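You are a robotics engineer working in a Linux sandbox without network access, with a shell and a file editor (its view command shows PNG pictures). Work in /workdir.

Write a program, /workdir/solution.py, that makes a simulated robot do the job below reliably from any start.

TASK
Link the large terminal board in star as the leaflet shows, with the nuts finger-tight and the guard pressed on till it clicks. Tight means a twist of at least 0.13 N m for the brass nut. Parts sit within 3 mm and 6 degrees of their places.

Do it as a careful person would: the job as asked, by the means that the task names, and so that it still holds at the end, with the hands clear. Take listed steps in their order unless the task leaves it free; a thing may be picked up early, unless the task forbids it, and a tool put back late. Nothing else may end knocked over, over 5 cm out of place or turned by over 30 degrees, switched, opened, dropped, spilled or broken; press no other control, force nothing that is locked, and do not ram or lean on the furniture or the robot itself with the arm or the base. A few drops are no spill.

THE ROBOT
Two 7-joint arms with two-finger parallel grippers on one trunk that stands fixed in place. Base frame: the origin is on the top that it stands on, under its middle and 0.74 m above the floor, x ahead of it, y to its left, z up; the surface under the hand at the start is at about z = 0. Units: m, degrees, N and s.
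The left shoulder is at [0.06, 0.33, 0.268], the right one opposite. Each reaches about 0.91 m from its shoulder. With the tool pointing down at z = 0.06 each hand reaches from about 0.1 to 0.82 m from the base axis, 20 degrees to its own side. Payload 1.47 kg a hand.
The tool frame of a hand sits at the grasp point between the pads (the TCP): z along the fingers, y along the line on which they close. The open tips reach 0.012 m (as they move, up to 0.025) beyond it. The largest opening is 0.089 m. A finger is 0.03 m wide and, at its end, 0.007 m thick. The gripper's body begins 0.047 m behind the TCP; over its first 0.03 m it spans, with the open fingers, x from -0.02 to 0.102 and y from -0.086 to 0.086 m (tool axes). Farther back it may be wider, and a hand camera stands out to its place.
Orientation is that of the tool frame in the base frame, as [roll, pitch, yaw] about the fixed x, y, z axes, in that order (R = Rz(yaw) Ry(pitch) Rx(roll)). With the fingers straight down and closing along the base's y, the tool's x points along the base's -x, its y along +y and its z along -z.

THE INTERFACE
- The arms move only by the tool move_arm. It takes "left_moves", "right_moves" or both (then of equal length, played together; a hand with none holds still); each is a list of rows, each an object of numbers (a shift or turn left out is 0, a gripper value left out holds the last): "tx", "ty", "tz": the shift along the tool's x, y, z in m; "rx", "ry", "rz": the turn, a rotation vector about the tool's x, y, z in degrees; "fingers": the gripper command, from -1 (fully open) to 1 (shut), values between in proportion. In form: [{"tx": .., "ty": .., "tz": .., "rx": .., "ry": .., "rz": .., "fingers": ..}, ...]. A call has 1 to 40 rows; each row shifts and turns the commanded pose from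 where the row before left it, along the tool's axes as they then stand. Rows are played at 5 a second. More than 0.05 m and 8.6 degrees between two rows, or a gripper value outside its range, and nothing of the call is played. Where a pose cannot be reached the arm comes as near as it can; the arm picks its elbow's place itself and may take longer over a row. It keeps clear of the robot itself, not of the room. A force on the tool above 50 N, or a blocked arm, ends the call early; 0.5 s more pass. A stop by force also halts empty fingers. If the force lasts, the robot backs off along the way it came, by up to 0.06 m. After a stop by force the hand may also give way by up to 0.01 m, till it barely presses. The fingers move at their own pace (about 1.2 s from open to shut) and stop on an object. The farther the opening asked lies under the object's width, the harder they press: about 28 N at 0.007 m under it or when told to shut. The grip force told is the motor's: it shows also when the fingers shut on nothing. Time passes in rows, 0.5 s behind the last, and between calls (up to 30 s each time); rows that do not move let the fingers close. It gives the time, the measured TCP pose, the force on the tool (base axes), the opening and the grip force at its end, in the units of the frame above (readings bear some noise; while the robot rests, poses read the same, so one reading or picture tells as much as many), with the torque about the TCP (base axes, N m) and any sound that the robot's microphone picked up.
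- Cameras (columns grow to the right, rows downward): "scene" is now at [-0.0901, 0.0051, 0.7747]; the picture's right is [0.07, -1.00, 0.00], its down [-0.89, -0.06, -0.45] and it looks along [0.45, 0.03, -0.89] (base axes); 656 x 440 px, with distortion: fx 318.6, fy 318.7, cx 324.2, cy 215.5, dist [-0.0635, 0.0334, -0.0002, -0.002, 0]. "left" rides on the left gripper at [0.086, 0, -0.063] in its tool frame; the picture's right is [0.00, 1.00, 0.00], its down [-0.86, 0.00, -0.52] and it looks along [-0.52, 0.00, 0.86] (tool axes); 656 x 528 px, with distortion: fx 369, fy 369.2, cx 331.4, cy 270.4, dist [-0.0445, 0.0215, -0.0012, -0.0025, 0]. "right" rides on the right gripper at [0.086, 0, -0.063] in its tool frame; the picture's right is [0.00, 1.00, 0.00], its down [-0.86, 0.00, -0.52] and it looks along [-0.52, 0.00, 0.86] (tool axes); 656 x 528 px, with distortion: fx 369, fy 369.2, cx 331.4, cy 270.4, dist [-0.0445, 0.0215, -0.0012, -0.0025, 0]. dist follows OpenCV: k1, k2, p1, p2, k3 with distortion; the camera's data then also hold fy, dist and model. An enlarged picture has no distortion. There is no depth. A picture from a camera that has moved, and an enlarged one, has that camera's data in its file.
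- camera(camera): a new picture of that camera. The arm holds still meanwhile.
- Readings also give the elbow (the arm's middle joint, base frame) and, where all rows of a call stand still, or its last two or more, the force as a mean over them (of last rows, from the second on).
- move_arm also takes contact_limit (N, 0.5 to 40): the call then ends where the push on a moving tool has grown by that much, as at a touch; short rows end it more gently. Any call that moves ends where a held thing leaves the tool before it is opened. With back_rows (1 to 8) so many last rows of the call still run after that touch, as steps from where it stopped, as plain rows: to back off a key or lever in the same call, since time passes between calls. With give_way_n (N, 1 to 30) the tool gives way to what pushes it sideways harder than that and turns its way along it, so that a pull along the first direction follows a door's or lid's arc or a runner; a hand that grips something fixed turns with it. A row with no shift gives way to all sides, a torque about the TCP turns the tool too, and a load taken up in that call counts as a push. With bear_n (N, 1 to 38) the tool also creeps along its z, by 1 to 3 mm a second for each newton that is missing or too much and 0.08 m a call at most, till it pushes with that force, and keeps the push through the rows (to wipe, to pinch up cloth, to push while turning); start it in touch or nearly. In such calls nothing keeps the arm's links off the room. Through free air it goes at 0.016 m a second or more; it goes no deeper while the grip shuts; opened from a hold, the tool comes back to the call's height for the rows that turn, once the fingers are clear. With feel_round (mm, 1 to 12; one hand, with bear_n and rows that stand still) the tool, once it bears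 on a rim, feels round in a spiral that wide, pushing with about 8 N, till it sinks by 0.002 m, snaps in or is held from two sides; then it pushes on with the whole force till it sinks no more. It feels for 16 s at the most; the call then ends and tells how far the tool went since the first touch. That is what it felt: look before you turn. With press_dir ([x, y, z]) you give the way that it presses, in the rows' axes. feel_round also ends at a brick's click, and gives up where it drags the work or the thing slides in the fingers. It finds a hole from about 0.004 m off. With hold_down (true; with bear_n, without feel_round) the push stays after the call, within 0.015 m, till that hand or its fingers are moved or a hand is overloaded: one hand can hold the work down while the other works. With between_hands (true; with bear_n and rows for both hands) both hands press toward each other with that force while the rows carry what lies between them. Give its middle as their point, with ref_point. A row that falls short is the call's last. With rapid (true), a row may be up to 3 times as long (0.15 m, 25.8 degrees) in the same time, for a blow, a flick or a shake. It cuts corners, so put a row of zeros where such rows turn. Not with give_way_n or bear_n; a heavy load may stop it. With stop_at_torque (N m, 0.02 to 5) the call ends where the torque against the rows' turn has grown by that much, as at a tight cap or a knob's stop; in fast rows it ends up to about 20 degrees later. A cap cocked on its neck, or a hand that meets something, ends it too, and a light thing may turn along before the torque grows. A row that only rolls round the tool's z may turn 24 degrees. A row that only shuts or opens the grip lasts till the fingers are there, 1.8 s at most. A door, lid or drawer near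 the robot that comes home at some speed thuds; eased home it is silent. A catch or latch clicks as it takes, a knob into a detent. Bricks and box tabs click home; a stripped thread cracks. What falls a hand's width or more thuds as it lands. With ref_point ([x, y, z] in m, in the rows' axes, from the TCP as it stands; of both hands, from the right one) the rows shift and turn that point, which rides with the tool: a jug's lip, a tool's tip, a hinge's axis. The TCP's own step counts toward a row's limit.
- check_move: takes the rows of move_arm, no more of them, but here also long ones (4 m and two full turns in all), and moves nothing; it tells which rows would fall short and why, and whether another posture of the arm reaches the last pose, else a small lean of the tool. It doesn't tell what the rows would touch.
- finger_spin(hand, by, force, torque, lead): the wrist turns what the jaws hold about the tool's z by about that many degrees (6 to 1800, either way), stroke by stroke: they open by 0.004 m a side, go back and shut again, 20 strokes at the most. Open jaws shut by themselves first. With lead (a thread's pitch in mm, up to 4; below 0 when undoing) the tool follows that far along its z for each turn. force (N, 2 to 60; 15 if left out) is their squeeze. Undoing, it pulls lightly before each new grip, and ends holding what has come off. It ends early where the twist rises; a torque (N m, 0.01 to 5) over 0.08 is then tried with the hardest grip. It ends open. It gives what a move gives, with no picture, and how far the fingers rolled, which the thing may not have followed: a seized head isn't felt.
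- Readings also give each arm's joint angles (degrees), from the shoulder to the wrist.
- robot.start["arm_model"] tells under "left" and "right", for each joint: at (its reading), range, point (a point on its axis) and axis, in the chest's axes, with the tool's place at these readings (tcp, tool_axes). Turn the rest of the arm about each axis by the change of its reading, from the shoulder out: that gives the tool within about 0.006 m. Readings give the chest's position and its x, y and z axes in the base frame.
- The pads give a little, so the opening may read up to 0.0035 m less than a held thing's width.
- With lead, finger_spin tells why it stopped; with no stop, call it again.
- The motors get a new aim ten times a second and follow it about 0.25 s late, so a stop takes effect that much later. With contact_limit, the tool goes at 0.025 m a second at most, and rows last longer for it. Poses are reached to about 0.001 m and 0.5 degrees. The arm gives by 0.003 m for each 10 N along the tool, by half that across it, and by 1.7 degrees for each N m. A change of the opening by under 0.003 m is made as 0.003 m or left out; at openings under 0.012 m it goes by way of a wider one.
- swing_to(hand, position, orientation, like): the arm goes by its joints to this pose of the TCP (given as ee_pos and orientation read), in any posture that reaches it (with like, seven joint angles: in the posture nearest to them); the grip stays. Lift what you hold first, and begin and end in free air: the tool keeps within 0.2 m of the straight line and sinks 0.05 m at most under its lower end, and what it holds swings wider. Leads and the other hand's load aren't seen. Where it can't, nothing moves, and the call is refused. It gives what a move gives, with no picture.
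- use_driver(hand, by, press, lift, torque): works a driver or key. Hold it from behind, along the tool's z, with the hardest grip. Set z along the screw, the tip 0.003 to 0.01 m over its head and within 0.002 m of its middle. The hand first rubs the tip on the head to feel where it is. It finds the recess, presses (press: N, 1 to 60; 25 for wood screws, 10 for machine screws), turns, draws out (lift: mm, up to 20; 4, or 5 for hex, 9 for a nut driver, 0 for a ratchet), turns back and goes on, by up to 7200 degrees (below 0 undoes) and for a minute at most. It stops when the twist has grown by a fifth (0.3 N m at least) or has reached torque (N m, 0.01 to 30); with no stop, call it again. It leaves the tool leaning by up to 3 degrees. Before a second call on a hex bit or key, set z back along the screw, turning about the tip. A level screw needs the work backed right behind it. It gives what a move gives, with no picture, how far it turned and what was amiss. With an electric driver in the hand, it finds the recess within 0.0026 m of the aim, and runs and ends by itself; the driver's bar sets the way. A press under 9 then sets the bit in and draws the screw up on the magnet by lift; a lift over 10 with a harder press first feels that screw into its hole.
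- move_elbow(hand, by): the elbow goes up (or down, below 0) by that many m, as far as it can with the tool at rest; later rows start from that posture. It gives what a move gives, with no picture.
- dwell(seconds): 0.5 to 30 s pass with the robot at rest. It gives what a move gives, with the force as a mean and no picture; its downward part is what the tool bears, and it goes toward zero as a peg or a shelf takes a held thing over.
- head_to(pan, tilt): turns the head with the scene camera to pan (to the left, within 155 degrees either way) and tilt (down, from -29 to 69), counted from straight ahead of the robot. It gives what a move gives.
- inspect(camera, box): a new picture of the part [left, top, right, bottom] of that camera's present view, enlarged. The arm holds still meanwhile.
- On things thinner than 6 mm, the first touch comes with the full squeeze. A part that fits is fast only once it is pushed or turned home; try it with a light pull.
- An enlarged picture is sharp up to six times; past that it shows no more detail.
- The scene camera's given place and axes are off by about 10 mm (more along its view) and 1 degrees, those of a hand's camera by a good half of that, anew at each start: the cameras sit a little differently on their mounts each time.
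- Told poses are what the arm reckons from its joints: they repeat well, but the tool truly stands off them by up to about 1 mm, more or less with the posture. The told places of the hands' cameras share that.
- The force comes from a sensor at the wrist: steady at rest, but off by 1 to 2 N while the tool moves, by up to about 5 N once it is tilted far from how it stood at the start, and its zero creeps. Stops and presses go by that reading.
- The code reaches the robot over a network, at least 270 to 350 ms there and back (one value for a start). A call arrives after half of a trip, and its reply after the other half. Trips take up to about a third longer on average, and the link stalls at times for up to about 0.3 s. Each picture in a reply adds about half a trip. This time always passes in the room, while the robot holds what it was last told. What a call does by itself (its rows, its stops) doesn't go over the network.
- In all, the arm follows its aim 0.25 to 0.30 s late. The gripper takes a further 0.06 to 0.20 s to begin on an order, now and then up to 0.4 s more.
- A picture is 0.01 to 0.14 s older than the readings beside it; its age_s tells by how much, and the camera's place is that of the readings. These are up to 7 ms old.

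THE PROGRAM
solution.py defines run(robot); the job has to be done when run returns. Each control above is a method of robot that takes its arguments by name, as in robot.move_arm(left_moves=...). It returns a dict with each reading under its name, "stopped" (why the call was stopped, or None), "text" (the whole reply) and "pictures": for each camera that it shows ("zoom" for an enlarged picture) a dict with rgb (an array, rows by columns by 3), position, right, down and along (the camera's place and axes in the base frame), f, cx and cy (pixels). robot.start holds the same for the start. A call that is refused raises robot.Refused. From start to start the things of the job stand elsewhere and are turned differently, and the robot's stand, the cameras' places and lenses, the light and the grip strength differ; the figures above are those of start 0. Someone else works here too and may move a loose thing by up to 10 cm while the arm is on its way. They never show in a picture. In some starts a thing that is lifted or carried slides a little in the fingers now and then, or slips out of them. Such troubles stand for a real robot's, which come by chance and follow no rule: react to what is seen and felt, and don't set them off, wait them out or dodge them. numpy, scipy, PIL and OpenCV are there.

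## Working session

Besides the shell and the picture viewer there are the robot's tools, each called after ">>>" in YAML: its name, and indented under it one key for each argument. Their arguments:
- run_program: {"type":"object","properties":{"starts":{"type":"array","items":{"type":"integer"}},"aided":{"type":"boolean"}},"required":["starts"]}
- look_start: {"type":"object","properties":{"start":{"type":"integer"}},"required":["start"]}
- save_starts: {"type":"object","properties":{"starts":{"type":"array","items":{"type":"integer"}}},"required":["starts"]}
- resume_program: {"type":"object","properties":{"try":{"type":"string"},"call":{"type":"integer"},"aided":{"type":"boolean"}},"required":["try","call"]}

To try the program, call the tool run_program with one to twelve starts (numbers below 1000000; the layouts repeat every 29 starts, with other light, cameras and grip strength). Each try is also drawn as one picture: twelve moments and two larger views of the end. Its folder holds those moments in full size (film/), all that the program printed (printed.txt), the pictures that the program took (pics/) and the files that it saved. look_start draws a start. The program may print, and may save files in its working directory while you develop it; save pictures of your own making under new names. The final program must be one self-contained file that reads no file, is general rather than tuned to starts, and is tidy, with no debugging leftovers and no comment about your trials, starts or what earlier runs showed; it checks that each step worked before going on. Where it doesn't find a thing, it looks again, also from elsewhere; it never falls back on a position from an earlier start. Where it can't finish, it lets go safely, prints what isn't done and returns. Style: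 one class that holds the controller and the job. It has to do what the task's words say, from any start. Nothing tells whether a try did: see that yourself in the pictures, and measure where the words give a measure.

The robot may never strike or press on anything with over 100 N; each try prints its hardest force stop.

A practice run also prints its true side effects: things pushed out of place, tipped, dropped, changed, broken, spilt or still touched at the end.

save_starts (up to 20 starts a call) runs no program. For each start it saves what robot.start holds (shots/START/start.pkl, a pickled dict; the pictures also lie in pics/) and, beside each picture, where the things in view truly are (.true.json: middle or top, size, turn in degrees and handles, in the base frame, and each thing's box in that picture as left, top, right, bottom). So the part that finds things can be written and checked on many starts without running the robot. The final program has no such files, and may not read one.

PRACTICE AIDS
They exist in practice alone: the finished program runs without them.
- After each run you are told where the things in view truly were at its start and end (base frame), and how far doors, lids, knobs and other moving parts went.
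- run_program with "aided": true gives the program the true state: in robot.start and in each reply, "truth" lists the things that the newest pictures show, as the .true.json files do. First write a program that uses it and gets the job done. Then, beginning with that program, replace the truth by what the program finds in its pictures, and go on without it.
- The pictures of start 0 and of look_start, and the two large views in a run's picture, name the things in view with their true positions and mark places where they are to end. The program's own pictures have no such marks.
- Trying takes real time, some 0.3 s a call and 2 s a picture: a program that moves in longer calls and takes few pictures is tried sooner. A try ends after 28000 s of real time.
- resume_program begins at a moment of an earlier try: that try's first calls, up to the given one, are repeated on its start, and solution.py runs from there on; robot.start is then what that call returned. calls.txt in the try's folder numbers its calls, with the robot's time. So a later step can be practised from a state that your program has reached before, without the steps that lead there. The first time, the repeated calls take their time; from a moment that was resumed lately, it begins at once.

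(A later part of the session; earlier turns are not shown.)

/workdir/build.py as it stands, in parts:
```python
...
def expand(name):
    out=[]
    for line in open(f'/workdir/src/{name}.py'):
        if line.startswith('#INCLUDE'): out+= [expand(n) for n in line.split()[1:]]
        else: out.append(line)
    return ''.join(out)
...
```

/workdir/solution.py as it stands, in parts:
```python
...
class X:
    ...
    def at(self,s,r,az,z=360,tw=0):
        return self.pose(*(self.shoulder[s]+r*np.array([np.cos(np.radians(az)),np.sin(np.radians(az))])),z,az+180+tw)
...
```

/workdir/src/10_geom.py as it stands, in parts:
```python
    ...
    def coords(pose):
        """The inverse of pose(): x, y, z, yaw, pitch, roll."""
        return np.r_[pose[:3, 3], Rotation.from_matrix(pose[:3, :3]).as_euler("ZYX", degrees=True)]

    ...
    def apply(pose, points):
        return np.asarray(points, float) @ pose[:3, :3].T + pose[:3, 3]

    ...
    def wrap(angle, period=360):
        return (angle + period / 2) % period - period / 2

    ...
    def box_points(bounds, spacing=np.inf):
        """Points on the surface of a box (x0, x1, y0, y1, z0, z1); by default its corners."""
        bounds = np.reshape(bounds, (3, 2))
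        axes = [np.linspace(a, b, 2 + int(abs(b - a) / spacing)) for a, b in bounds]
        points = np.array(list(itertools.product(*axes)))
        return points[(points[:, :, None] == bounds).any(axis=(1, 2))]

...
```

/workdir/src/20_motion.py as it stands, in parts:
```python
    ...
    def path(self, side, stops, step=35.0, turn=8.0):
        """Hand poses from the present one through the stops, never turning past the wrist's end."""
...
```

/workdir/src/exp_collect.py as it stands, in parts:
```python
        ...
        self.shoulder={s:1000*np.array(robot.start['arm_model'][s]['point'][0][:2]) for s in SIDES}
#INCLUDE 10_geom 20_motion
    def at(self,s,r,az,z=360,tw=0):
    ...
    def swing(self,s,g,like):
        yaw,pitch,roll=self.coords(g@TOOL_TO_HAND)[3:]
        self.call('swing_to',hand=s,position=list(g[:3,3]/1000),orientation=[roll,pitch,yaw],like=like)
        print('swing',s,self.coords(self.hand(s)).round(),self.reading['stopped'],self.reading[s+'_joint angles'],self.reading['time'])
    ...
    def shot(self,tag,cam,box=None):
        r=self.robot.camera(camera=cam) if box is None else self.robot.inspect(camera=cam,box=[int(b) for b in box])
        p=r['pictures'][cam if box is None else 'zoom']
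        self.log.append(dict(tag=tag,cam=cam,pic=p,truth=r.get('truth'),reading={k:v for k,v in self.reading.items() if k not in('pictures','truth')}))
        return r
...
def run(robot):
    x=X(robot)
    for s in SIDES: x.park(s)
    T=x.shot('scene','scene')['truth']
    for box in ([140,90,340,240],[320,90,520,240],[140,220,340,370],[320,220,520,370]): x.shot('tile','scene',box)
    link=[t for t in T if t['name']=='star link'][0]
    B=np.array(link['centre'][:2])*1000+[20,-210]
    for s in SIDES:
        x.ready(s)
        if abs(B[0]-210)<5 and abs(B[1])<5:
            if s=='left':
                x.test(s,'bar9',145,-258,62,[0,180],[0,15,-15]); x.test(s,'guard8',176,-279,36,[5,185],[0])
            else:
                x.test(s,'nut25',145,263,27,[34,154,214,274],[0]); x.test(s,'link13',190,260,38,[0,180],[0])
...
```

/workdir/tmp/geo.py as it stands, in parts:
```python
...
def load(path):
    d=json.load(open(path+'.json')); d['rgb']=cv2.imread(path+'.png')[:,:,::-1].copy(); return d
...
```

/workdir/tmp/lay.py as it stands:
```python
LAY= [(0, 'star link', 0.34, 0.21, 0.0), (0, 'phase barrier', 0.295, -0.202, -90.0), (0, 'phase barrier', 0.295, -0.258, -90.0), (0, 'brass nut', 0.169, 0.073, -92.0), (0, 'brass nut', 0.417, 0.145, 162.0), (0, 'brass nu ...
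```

View /workdir/tmp/a.png

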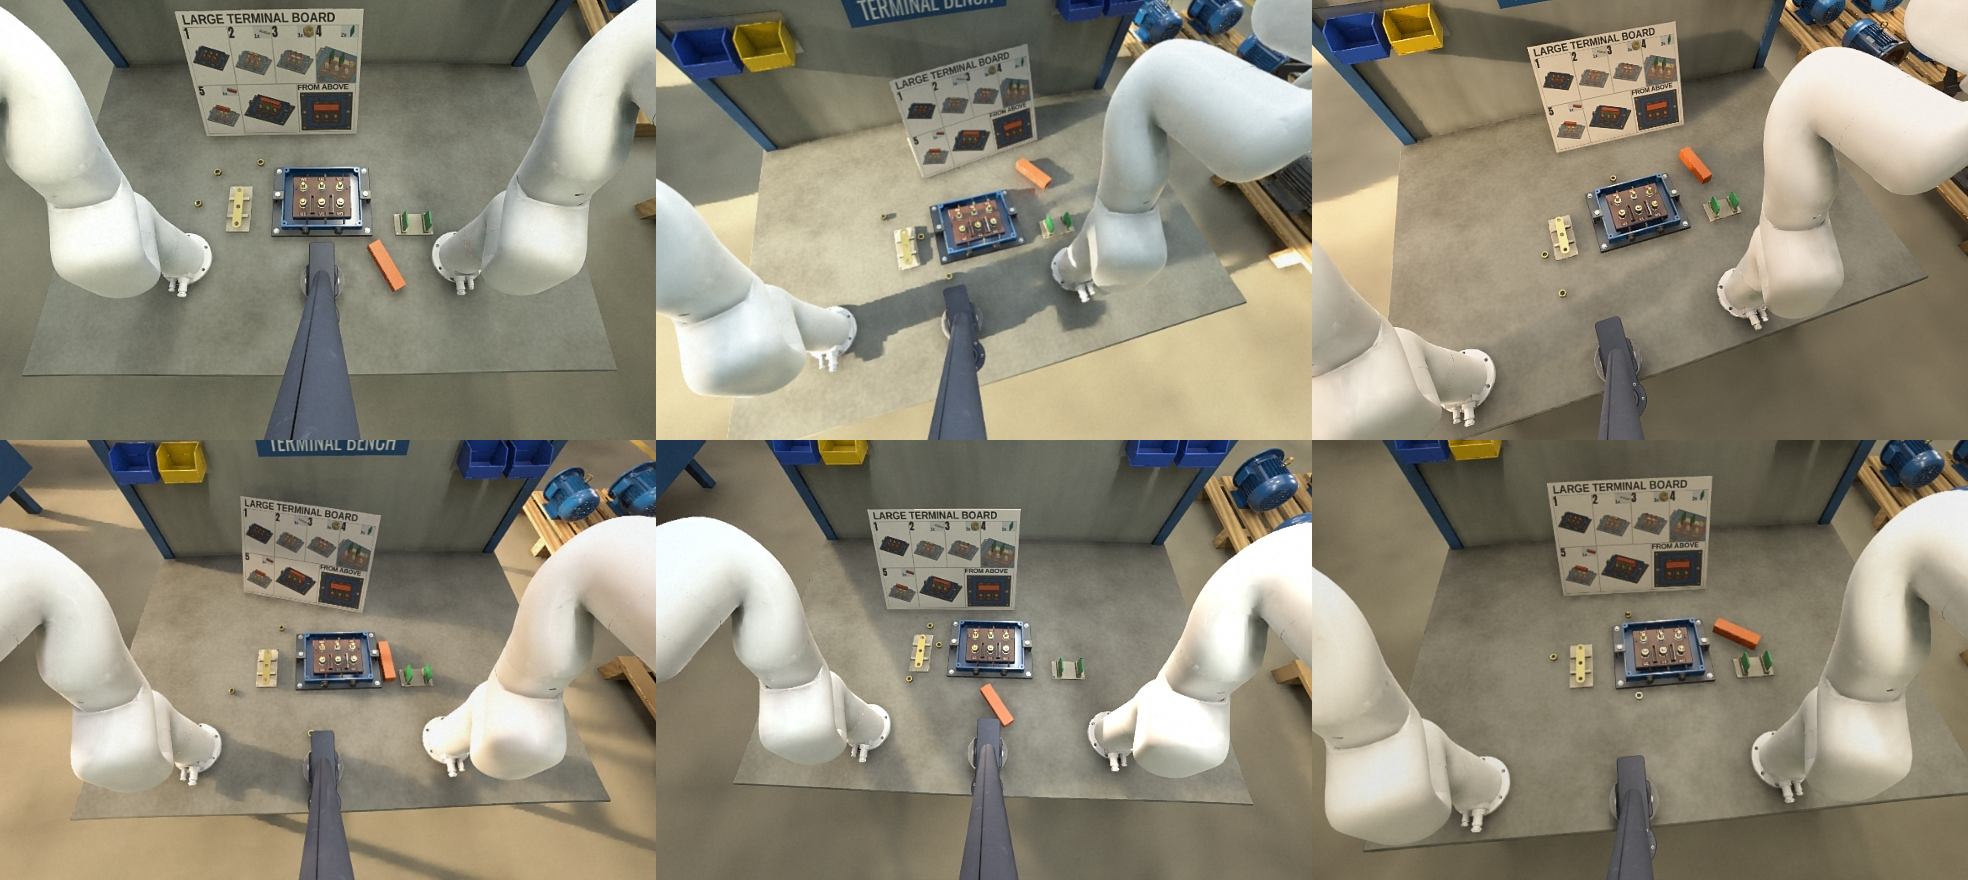

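View /workdir/tmp/b.png

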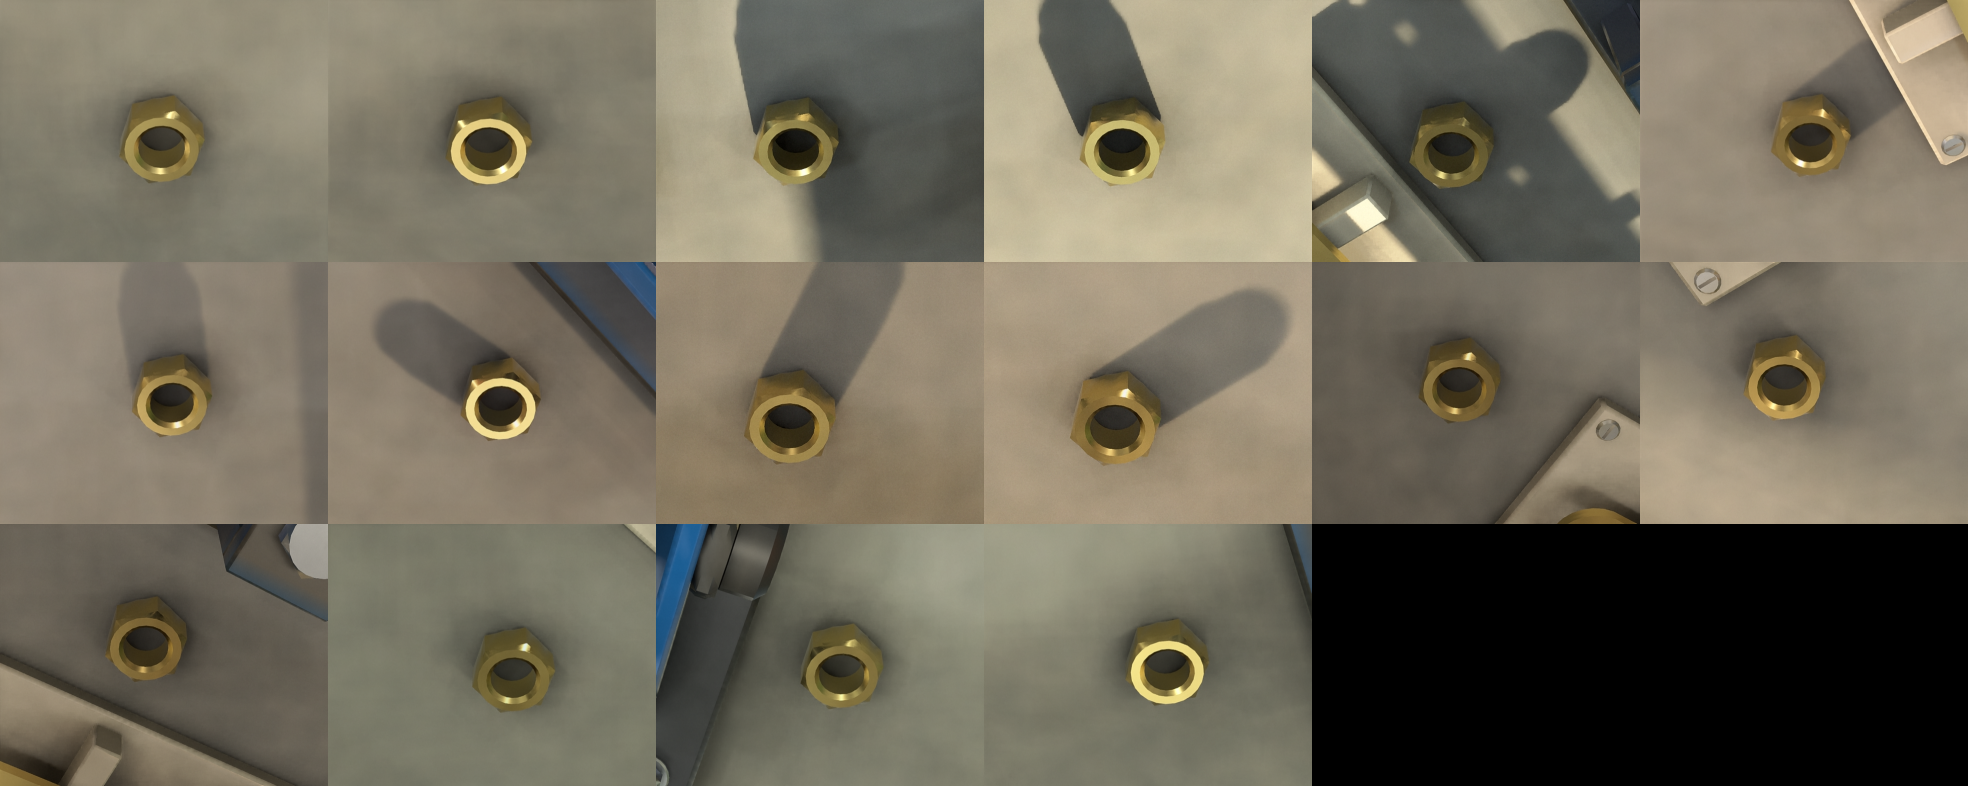

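View /workdir/tmp/c.png

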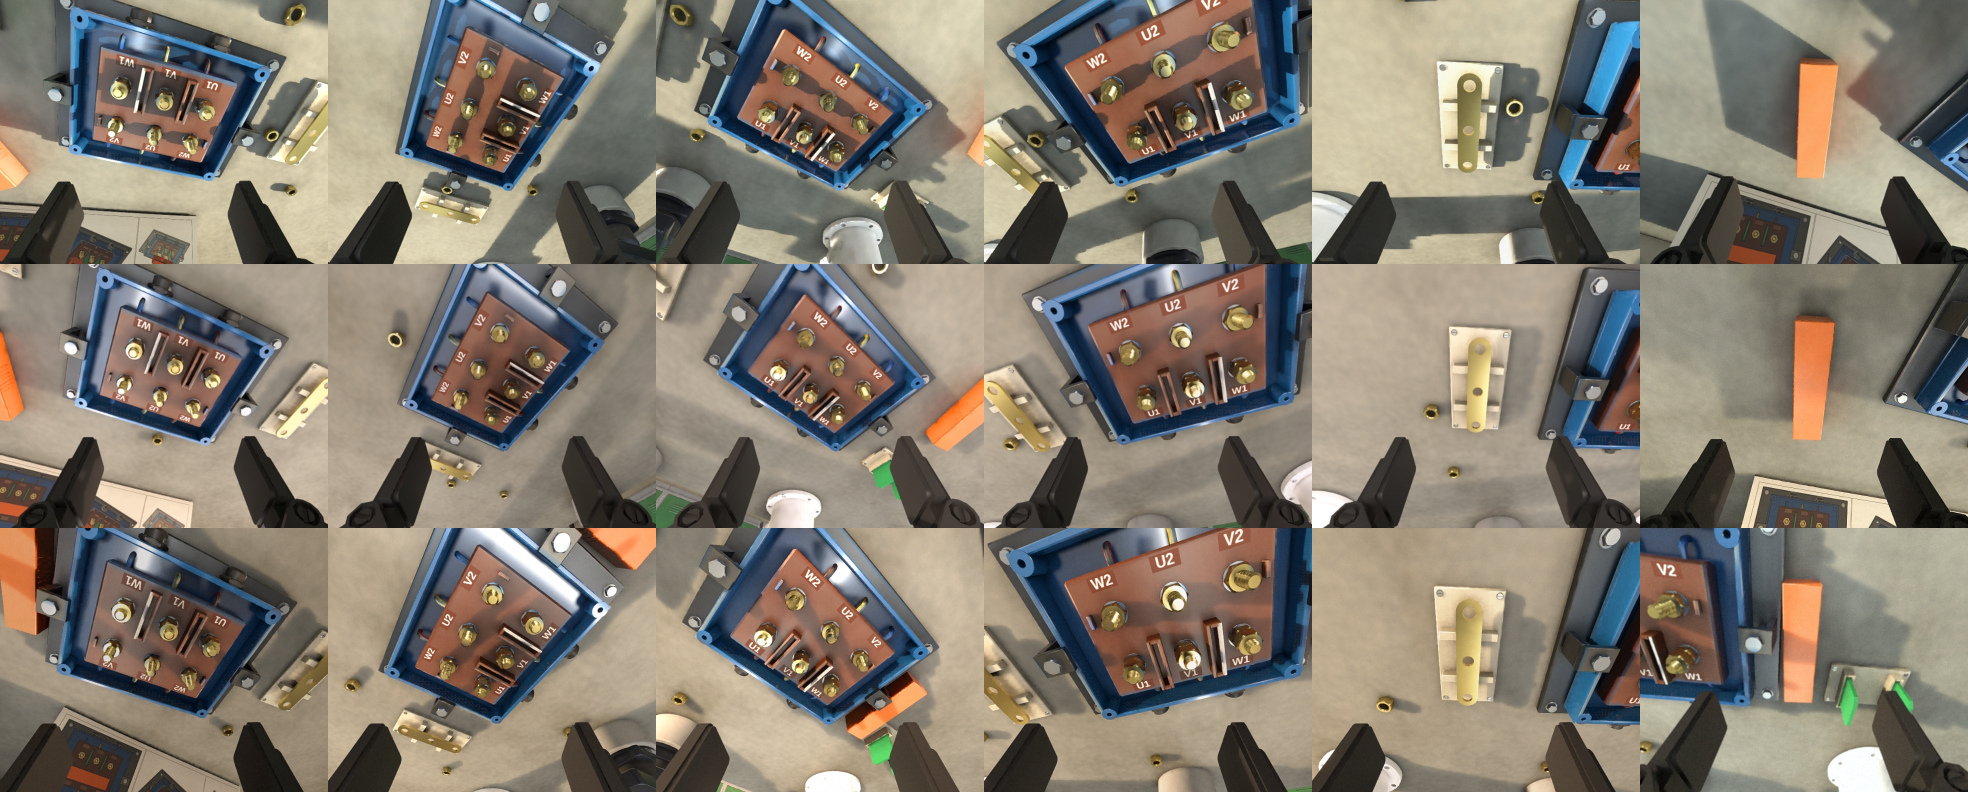

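```bash
cd /workdir && cat > src/01_const.py <<'E'

# The board: where its studs and slots are, what is solid, and the marks that the cameras fix it by.
STUD_ROW, STUD_PITCH, STUD_TOP = 22.5, 45.0, 61.0
SLOT_X, SLOT_TOP, BLOCK_TOP = -25.0, 49.0, 36.3
BOARD_SOLIDS = [(-90, 90, -128, 128, 0, 12), (-79, 79, -97, 97, 0, 39), (-96, -79, -58, 58, 0, 36),
                (-12, 12, 92, 122, 0, 52), (-12, 12, -122, -92, 0, 52), (-33, 33, -56, 56, 0, 61)]
BACK_WALL = [(440, 900, -900, 900, 0, 900), (320, 900, -900, 900, 330, 900)]
LABELS = {"W2": (46, 45), "U2": (46, 0), "V2": (46, -45), "U1": (-46, 45), "V1": (-46, 0), "W1": (-46, -45)}
LETTER_WIDTH = {"W": 9.44, "U": 7.22, "V": 6.67}
STROKES = {"W": [[(-4, -3.3), (-2.05, 3), (0, -3.1), (2.05, 3), (4, -3.3)]],
           "U": [[(-2.3, -3.2), (-2.3, 1), (-1.6, 2.5), (0, 2.9), (1.6, 2.5), (2.3, 1), (2.3, -3.2)]],
           "V": [[(-2.5, -3.3), (0, 3), (2.5, -3.3)]],
           "1": [[(-1.6, -2), (0.25, -3.1), (0.25, 2.7)], [(-1.6, 2.75), (2, 2.75)]],
           "2": [[(-1.8, -1.8), (-1.4, -2.7), (0, -3.1), (1.3, -2.7), (1.7, -1.55), (1.1, -0.35), (-1.4, 1.7),
                  (-1.9, 2.7), (2, 2.7)]]}
LID_HOLES = [(x, y, 38.3) for x in (72, -72) for y in (90, -90)]
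MARK_PIXEL = 0.25

# The leaflet: its sheet in a frame at the middle of its foot, and its dark drawings (y, z, half sizes, darkness).
LEAFLET_LEAN = 31.0
LEAFLET_SHEET = (0, 3, -210, 210, 0, 305)
LEAFLET_INK = [(-135, 58, 62, 45, 1.0), (22, 68, 58, 30, 1.0), (158, 185, 38, 24, 1.0), (-155, 172, 48, 42, 0.6),
               (52, 180, 38, 24, 0.4), (-50, 180, 38, 24, 0.4), (152, 48, 38, 22, 0.4), (28, 283, 168, 11, 0.5)]

# The loose parts. hue: direction of the colour; lying: pitch, roll and height of the middle in each way to rest.
PARTS = {
    "link": dict(size=(112, 22, 3), hue=78, period=180, lying=[(0, 0, 17.5), (0, 0, 1.5)]),
    "nut": dict(size=(19.6, 17, 10), hue=78, period=60, lying=[(0, 0, 5)]),
    "barrier": dict(size=(40, 4, 48), hue=165, period=180, lying=[(0, 0, 30)]),
    "guard": dict(size=(121, 31, 31), hue=47, period=180, lying=[(0, 0, 15.5)]),
}
E
cat > src/30_vision.py <<'E'
    # -------------------------------------------------------------------- vision

    def look(self, camera, box=None):
        """A view: an undistorted picture with its lens and the told pose of its camera."""
        if box is None:
            picture = self.robot.camera(camera=camera)["pictures"][camera]
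        else:
            picture = self.robot.inspect(camera=camera, box=box)["pictures"]["zoom"]
        lens = np.array([[picture["f"], 0, picture["cx"]], [0, picture.get("fy", picture["f"]), picture["cy"]], [0, 0, 1]])
        rgb = np.ascontiguousarray(picture["rgb"], np.uint8)
        if "dist" in picture:
            rgb = cv2.undistort(rgb, lens, np.array(picture["dist"], float))
        return dict(camera=camera, rgb=rgb.astype(np.float32), lens=lens, told=self.told_eye(picture))

    @staticmethod
    def told_eye(picture):
        eye = np.eye(4)
        eye[:3, :3] = Rotation.from_matrix(np.array([picture["right"], picture["down"], picture["along"]]).T).as_matrix()
        eye[:3, 3] = 1000 * np.array(picture["position"])
        return eye

    def eye(self, view):
        return view["told"] @ self.mount_error[view["camera"]]

    def project(self, view, points):
        seen = self.apply(np.linalg.inv(self.eye(view)), points) @ view["lens"].T
        return seen[..., :2] / np.maximum(seen[..., 2:], 1e-3)

    def on_level(self, view, pixel, z):
        """The point at a height that a pixel looks at."""
        eye = self.eye(view)
        ray = eye[:3, :3] @ np.linalg.solve(view["lens"], [*pixel, 1.0])
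        return eye[:3, 3] + ray * (z - eye[2, 3]) / ray[2]

    def scale(self, view, point):
        """Pixels per mm at a point."""
        return view["lens"][0, 0] / max(self.apply(np.linalg.inv(self.eye(view)), point)[2], 1.0)

    def enlarge(self, view, point, radius):
        """An enlarged view of the surroundings of a point; the view itself if that gains little."""
        height, width = view["rgb"].shape[:2]
        half = np.array([width / height, 1]) * max(radius * self.scale(view, point), height / 12)
        if half[1] > height / 2.8:
            return view
        middle = np.clip(self.project(view, point), half, [width, height] - half)
        return self.look(view["camera"], [int(round(v)) for v in (*middle - half, *middle + half)])

    @staticmethod
    def sample(image, pixels):
        pixels = np.asarray(pixels, np.float32)
        return cv2.remap(image, pixels[..., 0], pixels[..., 1], cv2.INTER_LINEAR, borderMode=cv2.BORDER_REPLICATE)

    def flatten(self, view, frame, half_x, half_y, pixel):
        """The plane z = 0 of a frame as a picture with x up and y to the left, its points, and what of it is in view."""
        xs, ys = (np.arange(round(half / pixel), -round(half / pixel) - 1, -1) * pixel for half in (half_x, half_y))
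        points = self.apply(frame, np.stack(np.broadcast_arrays(xs[:, None], ys[None], 0.0), axis=-1))
        pixels = self.project(view, points)
        return self.sample(view["rgb"], pixels), points, self.in_picture(view, pixels)

    @staticmethod
    def in_picture(view, pixels):
        return ((pixels > 2) & (pixels < np.array(view["rgb"].shape[1::-1]) - 3)).all(axis=-1)

    @staticmethod
    def chroma(rgb):
        """Redness and yellowness, which shadows change little."""
        red, green, blue = np.moveaxis(rgb, -1, 0)
        return np.stack([red - green, (red + green) / 2 - blue], axis=-1) / (red + green + blue + 30)[..., None]

    @staticmethod
    def tint(chroma, hue):
        """How strongly colours point along a hue."""
        along = chroma @ np.array([np.cos(np.radians(hue)), np.sin(np.radians(hue))], np.float32)
        across = chroma @ np.array([-np.sin(np.radians(hue)), np.cos(np.radians(hue))], np.float32)
        return np.clip(along - 1.5 * np.abs(across), 0, 0.16)

    def hidden_by(self, view, solids):
        """A mask of the pixels that boxes, each given with its frame, cover."""
        mask = np.zeros(view["rgb"].shape[:2], np.uint8)
        for frame, bounds in solids:
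            points = self.apply(frame, self.box_points(bounds, 40))
            points = points[self.apply(np.linalg.inv(self.eye(view)), points)[:, 2] > 20]
            if len(points) > 2:
                cv2.fillConvexPoly(mask, cv2.convexHull(self.project(view, points).astype(np.int32)), 1)
        return mask

    # -------------------------------------------------------- board and leaflet

    def find_board(self, view):
        """The board's rough pose, by the blue box around its brown block; None if it is not in view."""
        pixel = 4.0
        rgb, points, seen = self.flatten(view, self.pose(400, 0, 36), 420, 600, pixel)
        chroma = self.chroma(rgb)
        chroma -= np.median(chroma[seen], axis=0)
        colour = np.clip(chroma.sum(axis=-1), -0.2, 0.1) * seen
        x, y = np.meshgrid(*[np.arange(36, -37, -1) * pixel] * 2, indexing="ij")
        best = (0.5, None)
        for yaw in range(-90, 90, 3):
            local = self.apply(self.pose(yaw=-yaw), np.stack([x, y, 0 * x], axis=-1))
            block, box = ((np.abs(local[..., :2]) < half).all(axis=-1) for half in ((53, 70), (79, 97)))
            fit = cv2.matchTemplate(colour, (1.6 * block - box).astype(np.float32), cv2.TM_CCOEFF_NORMED)
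            _, score, _, (column, row) = cv2.minMaxLoc(fit)
            if score > best[0]:
                best = (score, self.pose(*points[row + 36, column + 36, :2], yaw=yaw))
        return best[1]

    def find_leaflet(self, view):
        """The frame of the leaflet's sheet, by the pattern of its drawings; None if it is not in view."""
        pixel = 5.0
        z, y = np.meshgrid(np.arange(300, -1, -pixel), np.arange(205, -206, -pixel), indexing="ij")
        ink = sum(dark * ((abs(y - y0) < wide) & (abs(z - z0) < high)) for y0, z0, wide, high, dark in LEAFLET_INK)
        grey = np.log(cv2.GaussianBlur(view["rgb"].sum(axis=-1), (0, 0), 1) + 30)
        strip = np.stack(np.broadcast_arrays(0.0, np.arange(650, -651, -pixel), z[:, :1]), axis=-1)
        best = (0.45, None)
        for ahead, yaw in itertools.product(range(60, 460, 8), range(-36, 37, 3)):
            frame = self.pose(*self.board[:2, 3], yaw=yaw) @ self.pose(ahead, pitch=LEAFLET_LEAN)
            shown = self.sample(grey, self.project(view, self.apply(frame, strip)))
            _, score, _, (column, _) = cv2.minMaxLoc(cv2.matchTemplate(shown, -ink.astype(np.float32), cv2.TM_CCOEFF_NORMED))
            if score > best[0]:
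                best = (score, frame @ self.pose(y=650 - 205 - column * pixel))
        return best[1]

    def make_marks(self):
        """The board's labels and lid screw holes: place in the board frame, picture from above, colour weights."""
        marks, fine = [], 20
        for text, (x, y) in LABELS.items():
            canvas = np.zeros((int(9.25 * fine), int(18.25 * fine)), np.uint8)
            for character, shift in zip(text, (-2.9, LETTER_WIDTH[text[0]] / 2 - 0.1)):
                lines = [np.int32((np.array(line) + (9.125 + shift, 4.625)) * fine) for line in STROKES[character]]
                cv2.polylines(canvas, lines, False, 255, int(1.25 * fine))
            marks.append(((x, y, BLOCK_TOP), canvas, (0, 0.5, 0.5)))
        for hole in LID_HOLES:
            canvas = np.full((int(10.25 * fine),) * 2, 255, np.uint8)
            marks.append((hole, cv2.circle(canvas, (len(canvas) // 2,) * 2, int(2.7 * fine), 0, -1), (0, 0.3, 0.7)))
        shrink = 1 / (fine * MARK_PIXEL)
        return [(np.array(place, float), cv2.GaussianBlur(cv2.resize(canvas, None, None, shrink, shrink, cv2.INTER_AREA)
                                                          .astype(np.float32), (0, 0), 1), np.float32(weights))
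                for place, canvas, weights in marks]

    def sight_marks(self, view, board, reach):
        """The marks that a view shows within a reach of their places: board points and pixels."""
        maps = []
        for place, template, weights in self.marks:
            half = reach + (np.array(template.shape) // 2) * MARK_PIXEL
            rgb, _, seen = self.flatten(view, board @ self.pose(*place), *half, MARK_PIXEL)
            fit = cv2.matchTemplate(rgb @ weights, template, cv2.TM_CCOEFF_NORMED)
            whole = cv2.matchTemplate(np.float32(~seen), np.ones_like(template), cv2.TM_CCORR) < 0.1 * template.size
            maps.append(np.maximum(fit, 0) * whole)
        slack = np.ones((int(2 * min(reach, 5) / MARK_PIXEL) + 1,) * 2, np.uint8)
        votes = cv2.blur(sum(cv2.dilate(fit, slack) ** 4 for fit in maps), (9, 9))
        near = cv2.dilate(np.uint8(votes == votes.max()), slack) if reach > 5 else 1
        places, pixels = [], []
        for (place, _, _), fit in zip(self.marks, maps):
            _, score, _, (column, row) = cv2.minMaxLoc(fit * near)
            if score > 0.72 and 0 < row < len(fit) - 1 and 0 < column < len(fit) - 1:
                peak = [row + self.vertex(*fit[row - 1:row + 2, column]), column + self.vertex(*fit[row, column - 1:column + 2])]
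                shift = (len(fit) // 2 - np.array(peak)) * MARK_PIXEL
                places.append(place)
                pixels.append(self.project(view, self.apply(board, place + [*shift, 0])))
        return np.reshape(places, (-1, 3)), np.reshape(pixels, (-1, 2))

    @staticmethod
    def vertex(before, peak, after):
        """Where between its neighbours the top of a sampled peak lies."""
        return np.clip((after - before) / np.maximum(2 * (2 * peak - before - after), 1e-6), -0.5, 0.5)

    def adjust(self, sightings, board_spread, mount_spread=(1e-3,) * 6):
        """Fits the board's pose and the camera's seat on its hand to sighted marks; gives the typical miss in pixels."""
        camera, board = sightings[0][0]["camera"], self.board
        spread = np.r_[board_spread, mount_spread]
        mount = self.mount_error[camera]

        def misses(change):
            self.board = board @ self.pose(*change[:4])
            self.mount_error[camera] = mount @ self.pose(*change[4:])
            return np.concatenate([(self.project(view, self.apply(self.board, places)) - pixels).ravel()
                                   for view, places, pixels in sightings])

        result = least_squares(lambda u: np.r_[misses(u * spread), 0.5 * u], np.zeros(10), loss="soft_l1", f_scale=0.7)
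        return np.median(np.abs(misses(result.x * spread)))

    # ----------------------------------------------------------------- the parts

    def make_shapes(self):
        """For each kind of part: the corners of its convex hull, and the edges that show on its top."""
        def ring(radius, z, x=0.0, count=24):
            angles = np.linspace(0, 2 * np.pi, count + 1)
            return np.c_[x + radius * np.cos(angles), radius * np.sin(angles), np.full(count + 1, z)]

        def sides(*loops):
            return np.concatenate([np.stack([loop[:-1], loop[1:]], axis=1) for loop in loops])

        guard = self.box_points((-60.5, 60.5, -15.5, 15.5, -15.5, 15.5))
        return {
            "link": (np.vstack([ring(11, z, x) for z in (-1.5, 1.5) for x in (-45, 45)]),
                     sides(*[ring(5.5, 1.5, x, 16) for x in (-45, 0, 45)])),
            "nut": (np.vstack([ring(8.5, -5), ring(8.5, 5), ring(9.8, -4.2, count=6), ring(9.8, 4.2, count=6)]),
                    sides(ring(8.5, 5), ring(6.5, 5))),
            "barrier": (np.vstack([self.box_points((-20, 20, -2, 2, -24, 19)), self.box_points((-15, 15, -2, 2, -24, 24))]),
                        np.zeros((0, 2, 3))),
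            "guard": (guard, sides(guard[[1, 3, 7, 5, 1]])),
        }

    def edge_points(self, view, kind, pose):
        """Points on the part's outline and top edges, and a second set a little farther along each edge."""
        corners, lines = self.shapes[kind]
        hull = cv2.convexHull(np.float32(self.project(view, self.apply(pose, corners))), returnPoints=False).ravel()
        segments = np.concatenate([np.stack([corners[hull], corners[np.roll(hull, 1)]], axis=1), lines])
        points, onward = [], []
        for a, b in segments:
            length = np.linalg.norm(b - a)
            count = int(np.clip(length / 1.2, 1, 10)) if length > 0.1 else 0
            points += [a + (b - a) * (i + 0.5) / count for i in range(count)]
            onward += [(b - a) / length * 0.1 for _ in range(count)]
        return np.array(points), np.array(points) + onward

    def edge_profile(self, view, pose, points, onward, offsets):
        """Pixels and normals of edge points, and the picture's contrast at offsets along each normal."""
        if "features" not in view:
            light = np.log(view["rgb"].sum(axis=-1, keepdims=True) + 60)
            view["features"] = cv2.GaussianBlur(np.dstack([7 * self.chroma(view["rgb"]), light]), (0, 0), 0.8)
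        pixels = self.project(view, self.apply(pose, points))
        along = self.project(view, self.apply(pose, onward)) - pixels
        normals = along[:, ::-1] * (1, -1) / np.linalg.norm(along, axis=1, keepdims=True)
        line = pixels[:, None] + normals[:, None] * offsets[:, None]
        step = self.sample(view["features"], line + normals[:, None]) - self.sample(view["features"], line - normals[:, None])
        return pixels, normals, np.linalg.norm(step, axis=-1) * self.in_picture(view, line)

    def refine(self, view, kind, pose, spread, reach):
        """Draws a part's pose onto the edges in a view. Gives the pose and the share of its edges that show there."""
        spread, unknown, moved = np.array(spread, float), np.zeros(6), pose
        scale = self.scale(view, pose[:3, 3])
        tight = max(0.25 * scale, 0.9)
        for width in np.geomspace(max(reach * scale, tight), tight, 5):
            points, onward = self.edge_points(view, kind, moved)
            offsets = np.arange(-np.ceil(2 * width) - 1, np.ceil(2 * width) + 1.5)
            pixels, normals, contrast = self.edge_profile(view, moved, points, onward, offsets)
            middle = contrast[:, 1:-1]
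            peaks = (middle >= contrast[:, :-2]) & (middle >= contrast[:, 2:])
            merit = peaks * middle / (middle + 0.25) * np.exp(-0.5 * (offsets[1:-1] / width) ** 2)
            index, rows = merit.argmax(axis=1) + 1, np.arange(len(points))
            found = offsets[index] + self.vertex(*(contrast[rows, index + i] for i in (-1, 0, 1)))
            weight = np.clip(contrast[rows, index] / 0.1 - 0.5, 0, 1) * peaks.any(axis=1)

            def misses(u):
                shift = self.project(view, self.apply(pose @ self.pose(*u * spread), points)) - pixels
                return np.r_[weight * ((shift * normals).sum(axis=1) - found) * 2 / width, 0.5 * u]

            unknown = least_squares(misses, unknown, loss="cauchy", max_nfev=8).x
            moved = pose @ self.pose(*unknown * spread)
        return moved, float(np.mean(weight * np.exp(-0.5 * misses(unknown)[:-6] ** 2)))

    def spot(self, view, kind, solids):
        """Points on the bench, outside of given solids, that have a part's colour; the likeliest first."""
        part, pixel = PARTS[kind], 2.0
        frame = self.pose(self.board[0, 3] + 30, 0, part["lying"][0][2])
        rgb, points, seen = self.flatten(view, frame, 400, 620, pixel)
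        chroma = self.chroma(rgb)
        ground = cv2.medianBlur(np.uint8(np.clip(np.dstack([chroma, chroma[..., 0]]) * 400 + 128, 0, 255)), 61)
        free = seen & (self.sample(self.hidden_by(view, solids), self.project(view, points)) == 0)
        tint = self.tint(chroma - (ground[..., :2] - np.float32(127.5)) / 400, part["hue"]) * free
        strength = cv2.GaussianBlur(tint, (0, 0), max(part["size"]) / 4.5 / pixel)
        peaks = np.argwhere((strength == cv2.dilate(strength, np.ones((9, 9), np.uint8))) & (strength > 0.012))
        return [points[row, column] for row, column in sorted(peaks, key=lambda p: -strength[tuple(p)])]

    def match(self, view, kind, point):
        """The pose of a resting part near a point, and how well it fits the view (0 to 1)."""
        part = PARTS[kind]
        length, scale = max(part["size"]), self.scale(view, point)
        shrink = min(1.0, 70 / (length * scale))
        chroma = self.chroma(cv2.resize(view["rgb"], None, None, shrink, shrink, cv2.INTER_AREA))
        tint = self.tint(chroma - np.median(chroma, axis=(0, 1)), part["hue"])
        half, reach = int(0.8 * length * scale * shrink), int((0.3 * length + 4) * scale * shrink)
        fits = []
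        for pitch, roll, z in part["lying"]:
            pixel, tried = self.project(view, point), []
            for _ in range(2):
                centre = self.on_level(view, pixel, z)
                window = cv2.getRectSubPix(cv2.copyMakeBorder(tint, 1, 1, 1, 1, cv2.BORDER_CONSTANT, value=0),
                                           (2 * (half + reach) + 1,) * 2, tuple((pixel + 0.5) * shrink + 0.5))
                tried = []
                for yaw in range(0, 360 if pitch or roll else part["period"], 5):
                    pose = self.pose(*centre, yaw, pitch, roll)
                    corners = (self.project(view, self.apply(pose, self.shapes[kind][0])) - pixel) * shrink + half
                    shape = np.zeros((2 * half + 1,) * 2, np.uint8)
                    cv2.fillConvexPoly(shape, cv2.convexHull(np.int32(corners * 16)), 255, cv2.LINE_8, 4)
                    _, score, _, place = cv2.minMaxLoc(cv2.matchTemplate(window, np.float32(shape), cv2.TM_CCOEFF_NORMED))
                    tried.append((score, yaw, pixel + (np.array(place) - reach) / shrink))
                tried.sort(key=lambda t: -t[0])
                pixel = tried[0][2]
            starts = []
            for score, yaw, pixel in tried:
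                if len(starts) < 3 and all(abs(self.wrap(yaw - other, part["period"])) > 12 for other in starts):
                    starts.append(yaw)
                    start = self.pose(*self.on_level(view, pixel, z), yaw, pitch, roll)
                    pose, share = self.refine(view, kind, start, (5, 5, 0.01, 10, 0.01, 0.01), 0.02 * length + 0.6)
                    fits.append((share * min(1.0, score / 0.7) ** 2, pose))
        return max(fits, key=lambda fit: fit[0])[::-1]

E
cat > tmp/off.py <<'E'
import sys,pickle,cv2,time,numpy as np
sys.path.insert(0,'/workdir'); import build
np.set_printoptions(precision=2,suppress=True,linewidth=200)
src=build.expand('00_head')+build.expand('01_const')+'class V:\n'+''.join(build.expand(n) for n in ('10_geom','20_motion','30_vision'))
exec(compile(src,'/tmp/vis.py','exec')); open('/tmp/vis.py','w').write(src)
class R:
    def camera(s,camera): return {'pictures':{camera:s.pic}}
    def inspect(s,camera,box): return {'pictures':{'zoom':s.pic}}
def make():
    v=V(); v.robot=R(); v.mount_error={c:np.eye(4) for c in('scene','left','right')}; v.marks=v.make_marks(); v.shapes=v.make_shapes(); return v
def view(v,pic,cam): v.robot.pic=pic; return v.look(cam)
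def mont(ims,cols,out,w=656,h=528):
    ims=[cv2.resize(np.uint8(np.clip(i,0,255))[:,:,::-1],(w,h),interpolation=cv2.INTER_AREA) for i in ims]
    while len(ims)%cols: ims.append(np.zeros_like(ims[0]))
    cv2.imwrite(out,np.vstack([np.hstack(ims[i:i+cols]) for i in range(0,len(ims),cols)]))
def overlay(v,vw,kind,pose,pad=0.75,up=3,txt=''):
    P,_=v.edge_points(vw,kind,pose); uv=v.project(vw,v.apply(pose,P)); c=(uv.max(0)+uv.min(0))/2; h=int(np.ptp(uv,axis=0).max()*pad)+4
    k=160/h; M=np.array([[k,0,160-k*c[0]],[0,k,160-k*c[1]]]); im=cv2.warpAffine(vw['rgb'],M,(320,320),flags=cv2.INTER_CUBIC).clip(0,255).astype(np.uint8)
    for p in uv@M[:,:2].T+M[:,2]: cv2.circle(im,(int(round(p[0])),int(round(p[1]))),1,(255,0,255),-1)
    cv2.putText(im,txt,(3,14),0,.45,(255,255,0),1); return im
KIND={'star link':'link','brass nut':'nut','phase barrier':'barrier','finger guard':'guard'}
E
cat > tmp/t1.py <<'E'
from off import *
v=make(); ims=[]
for s in [9,21,16,27,10,4]:
    D=pickle.load(open(f'/workdir/runs/011_start{s}/log.pkl','rb')); e=D['log'][0]; vw=view(v,e['pic'],'scene')
    t=time.time(); v.board=v.find_board(vw); t1=time.time(); L=v.find_leaflet(vw); 
    lf=[t for t in D['T'] if t['name']=='leaflet'][0]
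    print(s,v.coords(v.board)[[0,1,3]]-[*D['B'],0],None if L is None else v.coords(L),lf['centre'],lf['yaw'],'%.1f %.1f'%(t1-t,time.time()-t1))
    yaw=lf['yaw']+90; F=v.pose(*np.array(lf['centre'][:2])*1000,0,yaw)@v.pose(-96.5)
    F=v.pose(*(v.board[:2,3]-D['B']))@F
    ims.append(v.flatten(vw,F@v.pose(pitch=31)@v.pose(z=150,pitch=-90),200,250,1)[0])
mont(ims,3,'/workdir/tmp/a.png',501,401)
E
cd tmp && python3 t1.py
```

```text
Traceback (most recent call last):
  File "/workdir/tmp/t1.py", line 6, in <module>
    lf=[t for t in D['T'] if t['name']=='leaflet'][0]
       ~~~~~~~~~~~~~~~~~~~~~~~~~~~~~~~~~~~~~~~~~~~^^^
IndexError: list index out of range
```

View /workdir/tmp/a.png

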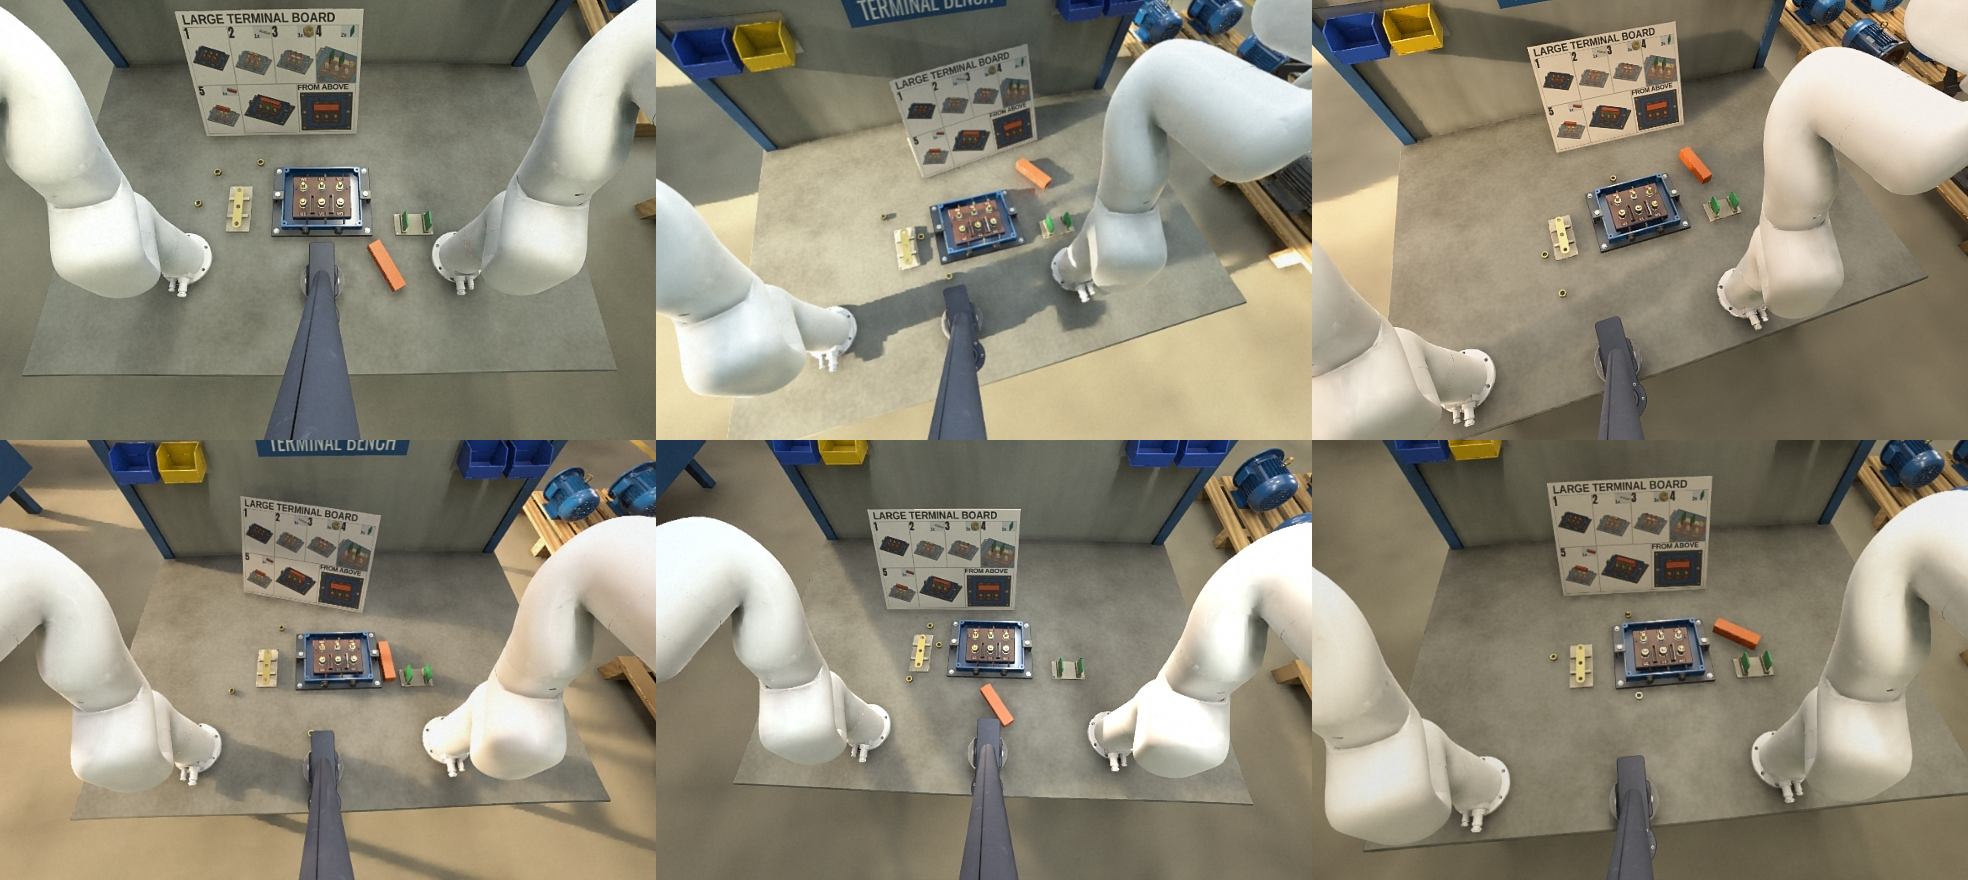

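```bash
cd /workdir/tmp; cat > t1.py <<'E'
from off import *
import json
v=make(); ims=[]
for s in [9,21,27,10]:
    D=pickle.load(open(f'/workdir/runs/011_start{s}/log.pkl','rb')); e=D['log'][0]; vw=view(v,e['pic'],'scene')
    t=time.time(); v.board=v.find_board(vw); t1=time.time(); L=v.find_leaflet(vw); 
    lf=[t for t in json.load(open(f'/workdir/shots/{s}/pics/000_scene.true.json'))['things'] if t['name']=='leaflet'][0]
    yaw=lf['yaw']+90; F=v.pose(*np.array(lf['centre'][:2])*1000,0,yaw)@v.pose(-96.5)
    F=v.pose(*(v.board[:2,3]-D['B']))@F
    print(s,v.coords(v.board)[[0,1,3]]-[*D['B'],0],None if L is None else v.coords(L),v.coords(F),'%.1f %.1f'%(t1-t,time.time()-t1))
    ims.append(v.flatten(vw,(F@v.pose(pitch=31) if L is None else L)@v.pose(z=150,pitch=-90),200,250,1)[0])
mont(ims,2,'/workdir/tmp/a.png',501,401)
E
python3 t1.py
```

```text
9 [-14.   8.   0.] [406.52 127.15   0.    -3.    31.     0.  ] [397.51 119.32   0.     1.     0.     0.  ] 0.1 1.8
21 [4. 8. 0.] [ 517.12 -165.95    0.      6.     31.      0.  ] [ 499.69 -174.1     0.      9.      0.      0.  ] 0.1 1.9
27 [ 6. -2.  0.] [570.27  70.42   0.   -18.    31.     0.  ] [541.37  57.35   0.   -14.     0.     0.  ] 0.1 1.8
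10 [ -2. -12.   0.] [463.91 135.04   0.    -3.    31.     0.  ] [447.51 123.32   0.     1.     0.     0.  ] 0.1 1.8
```

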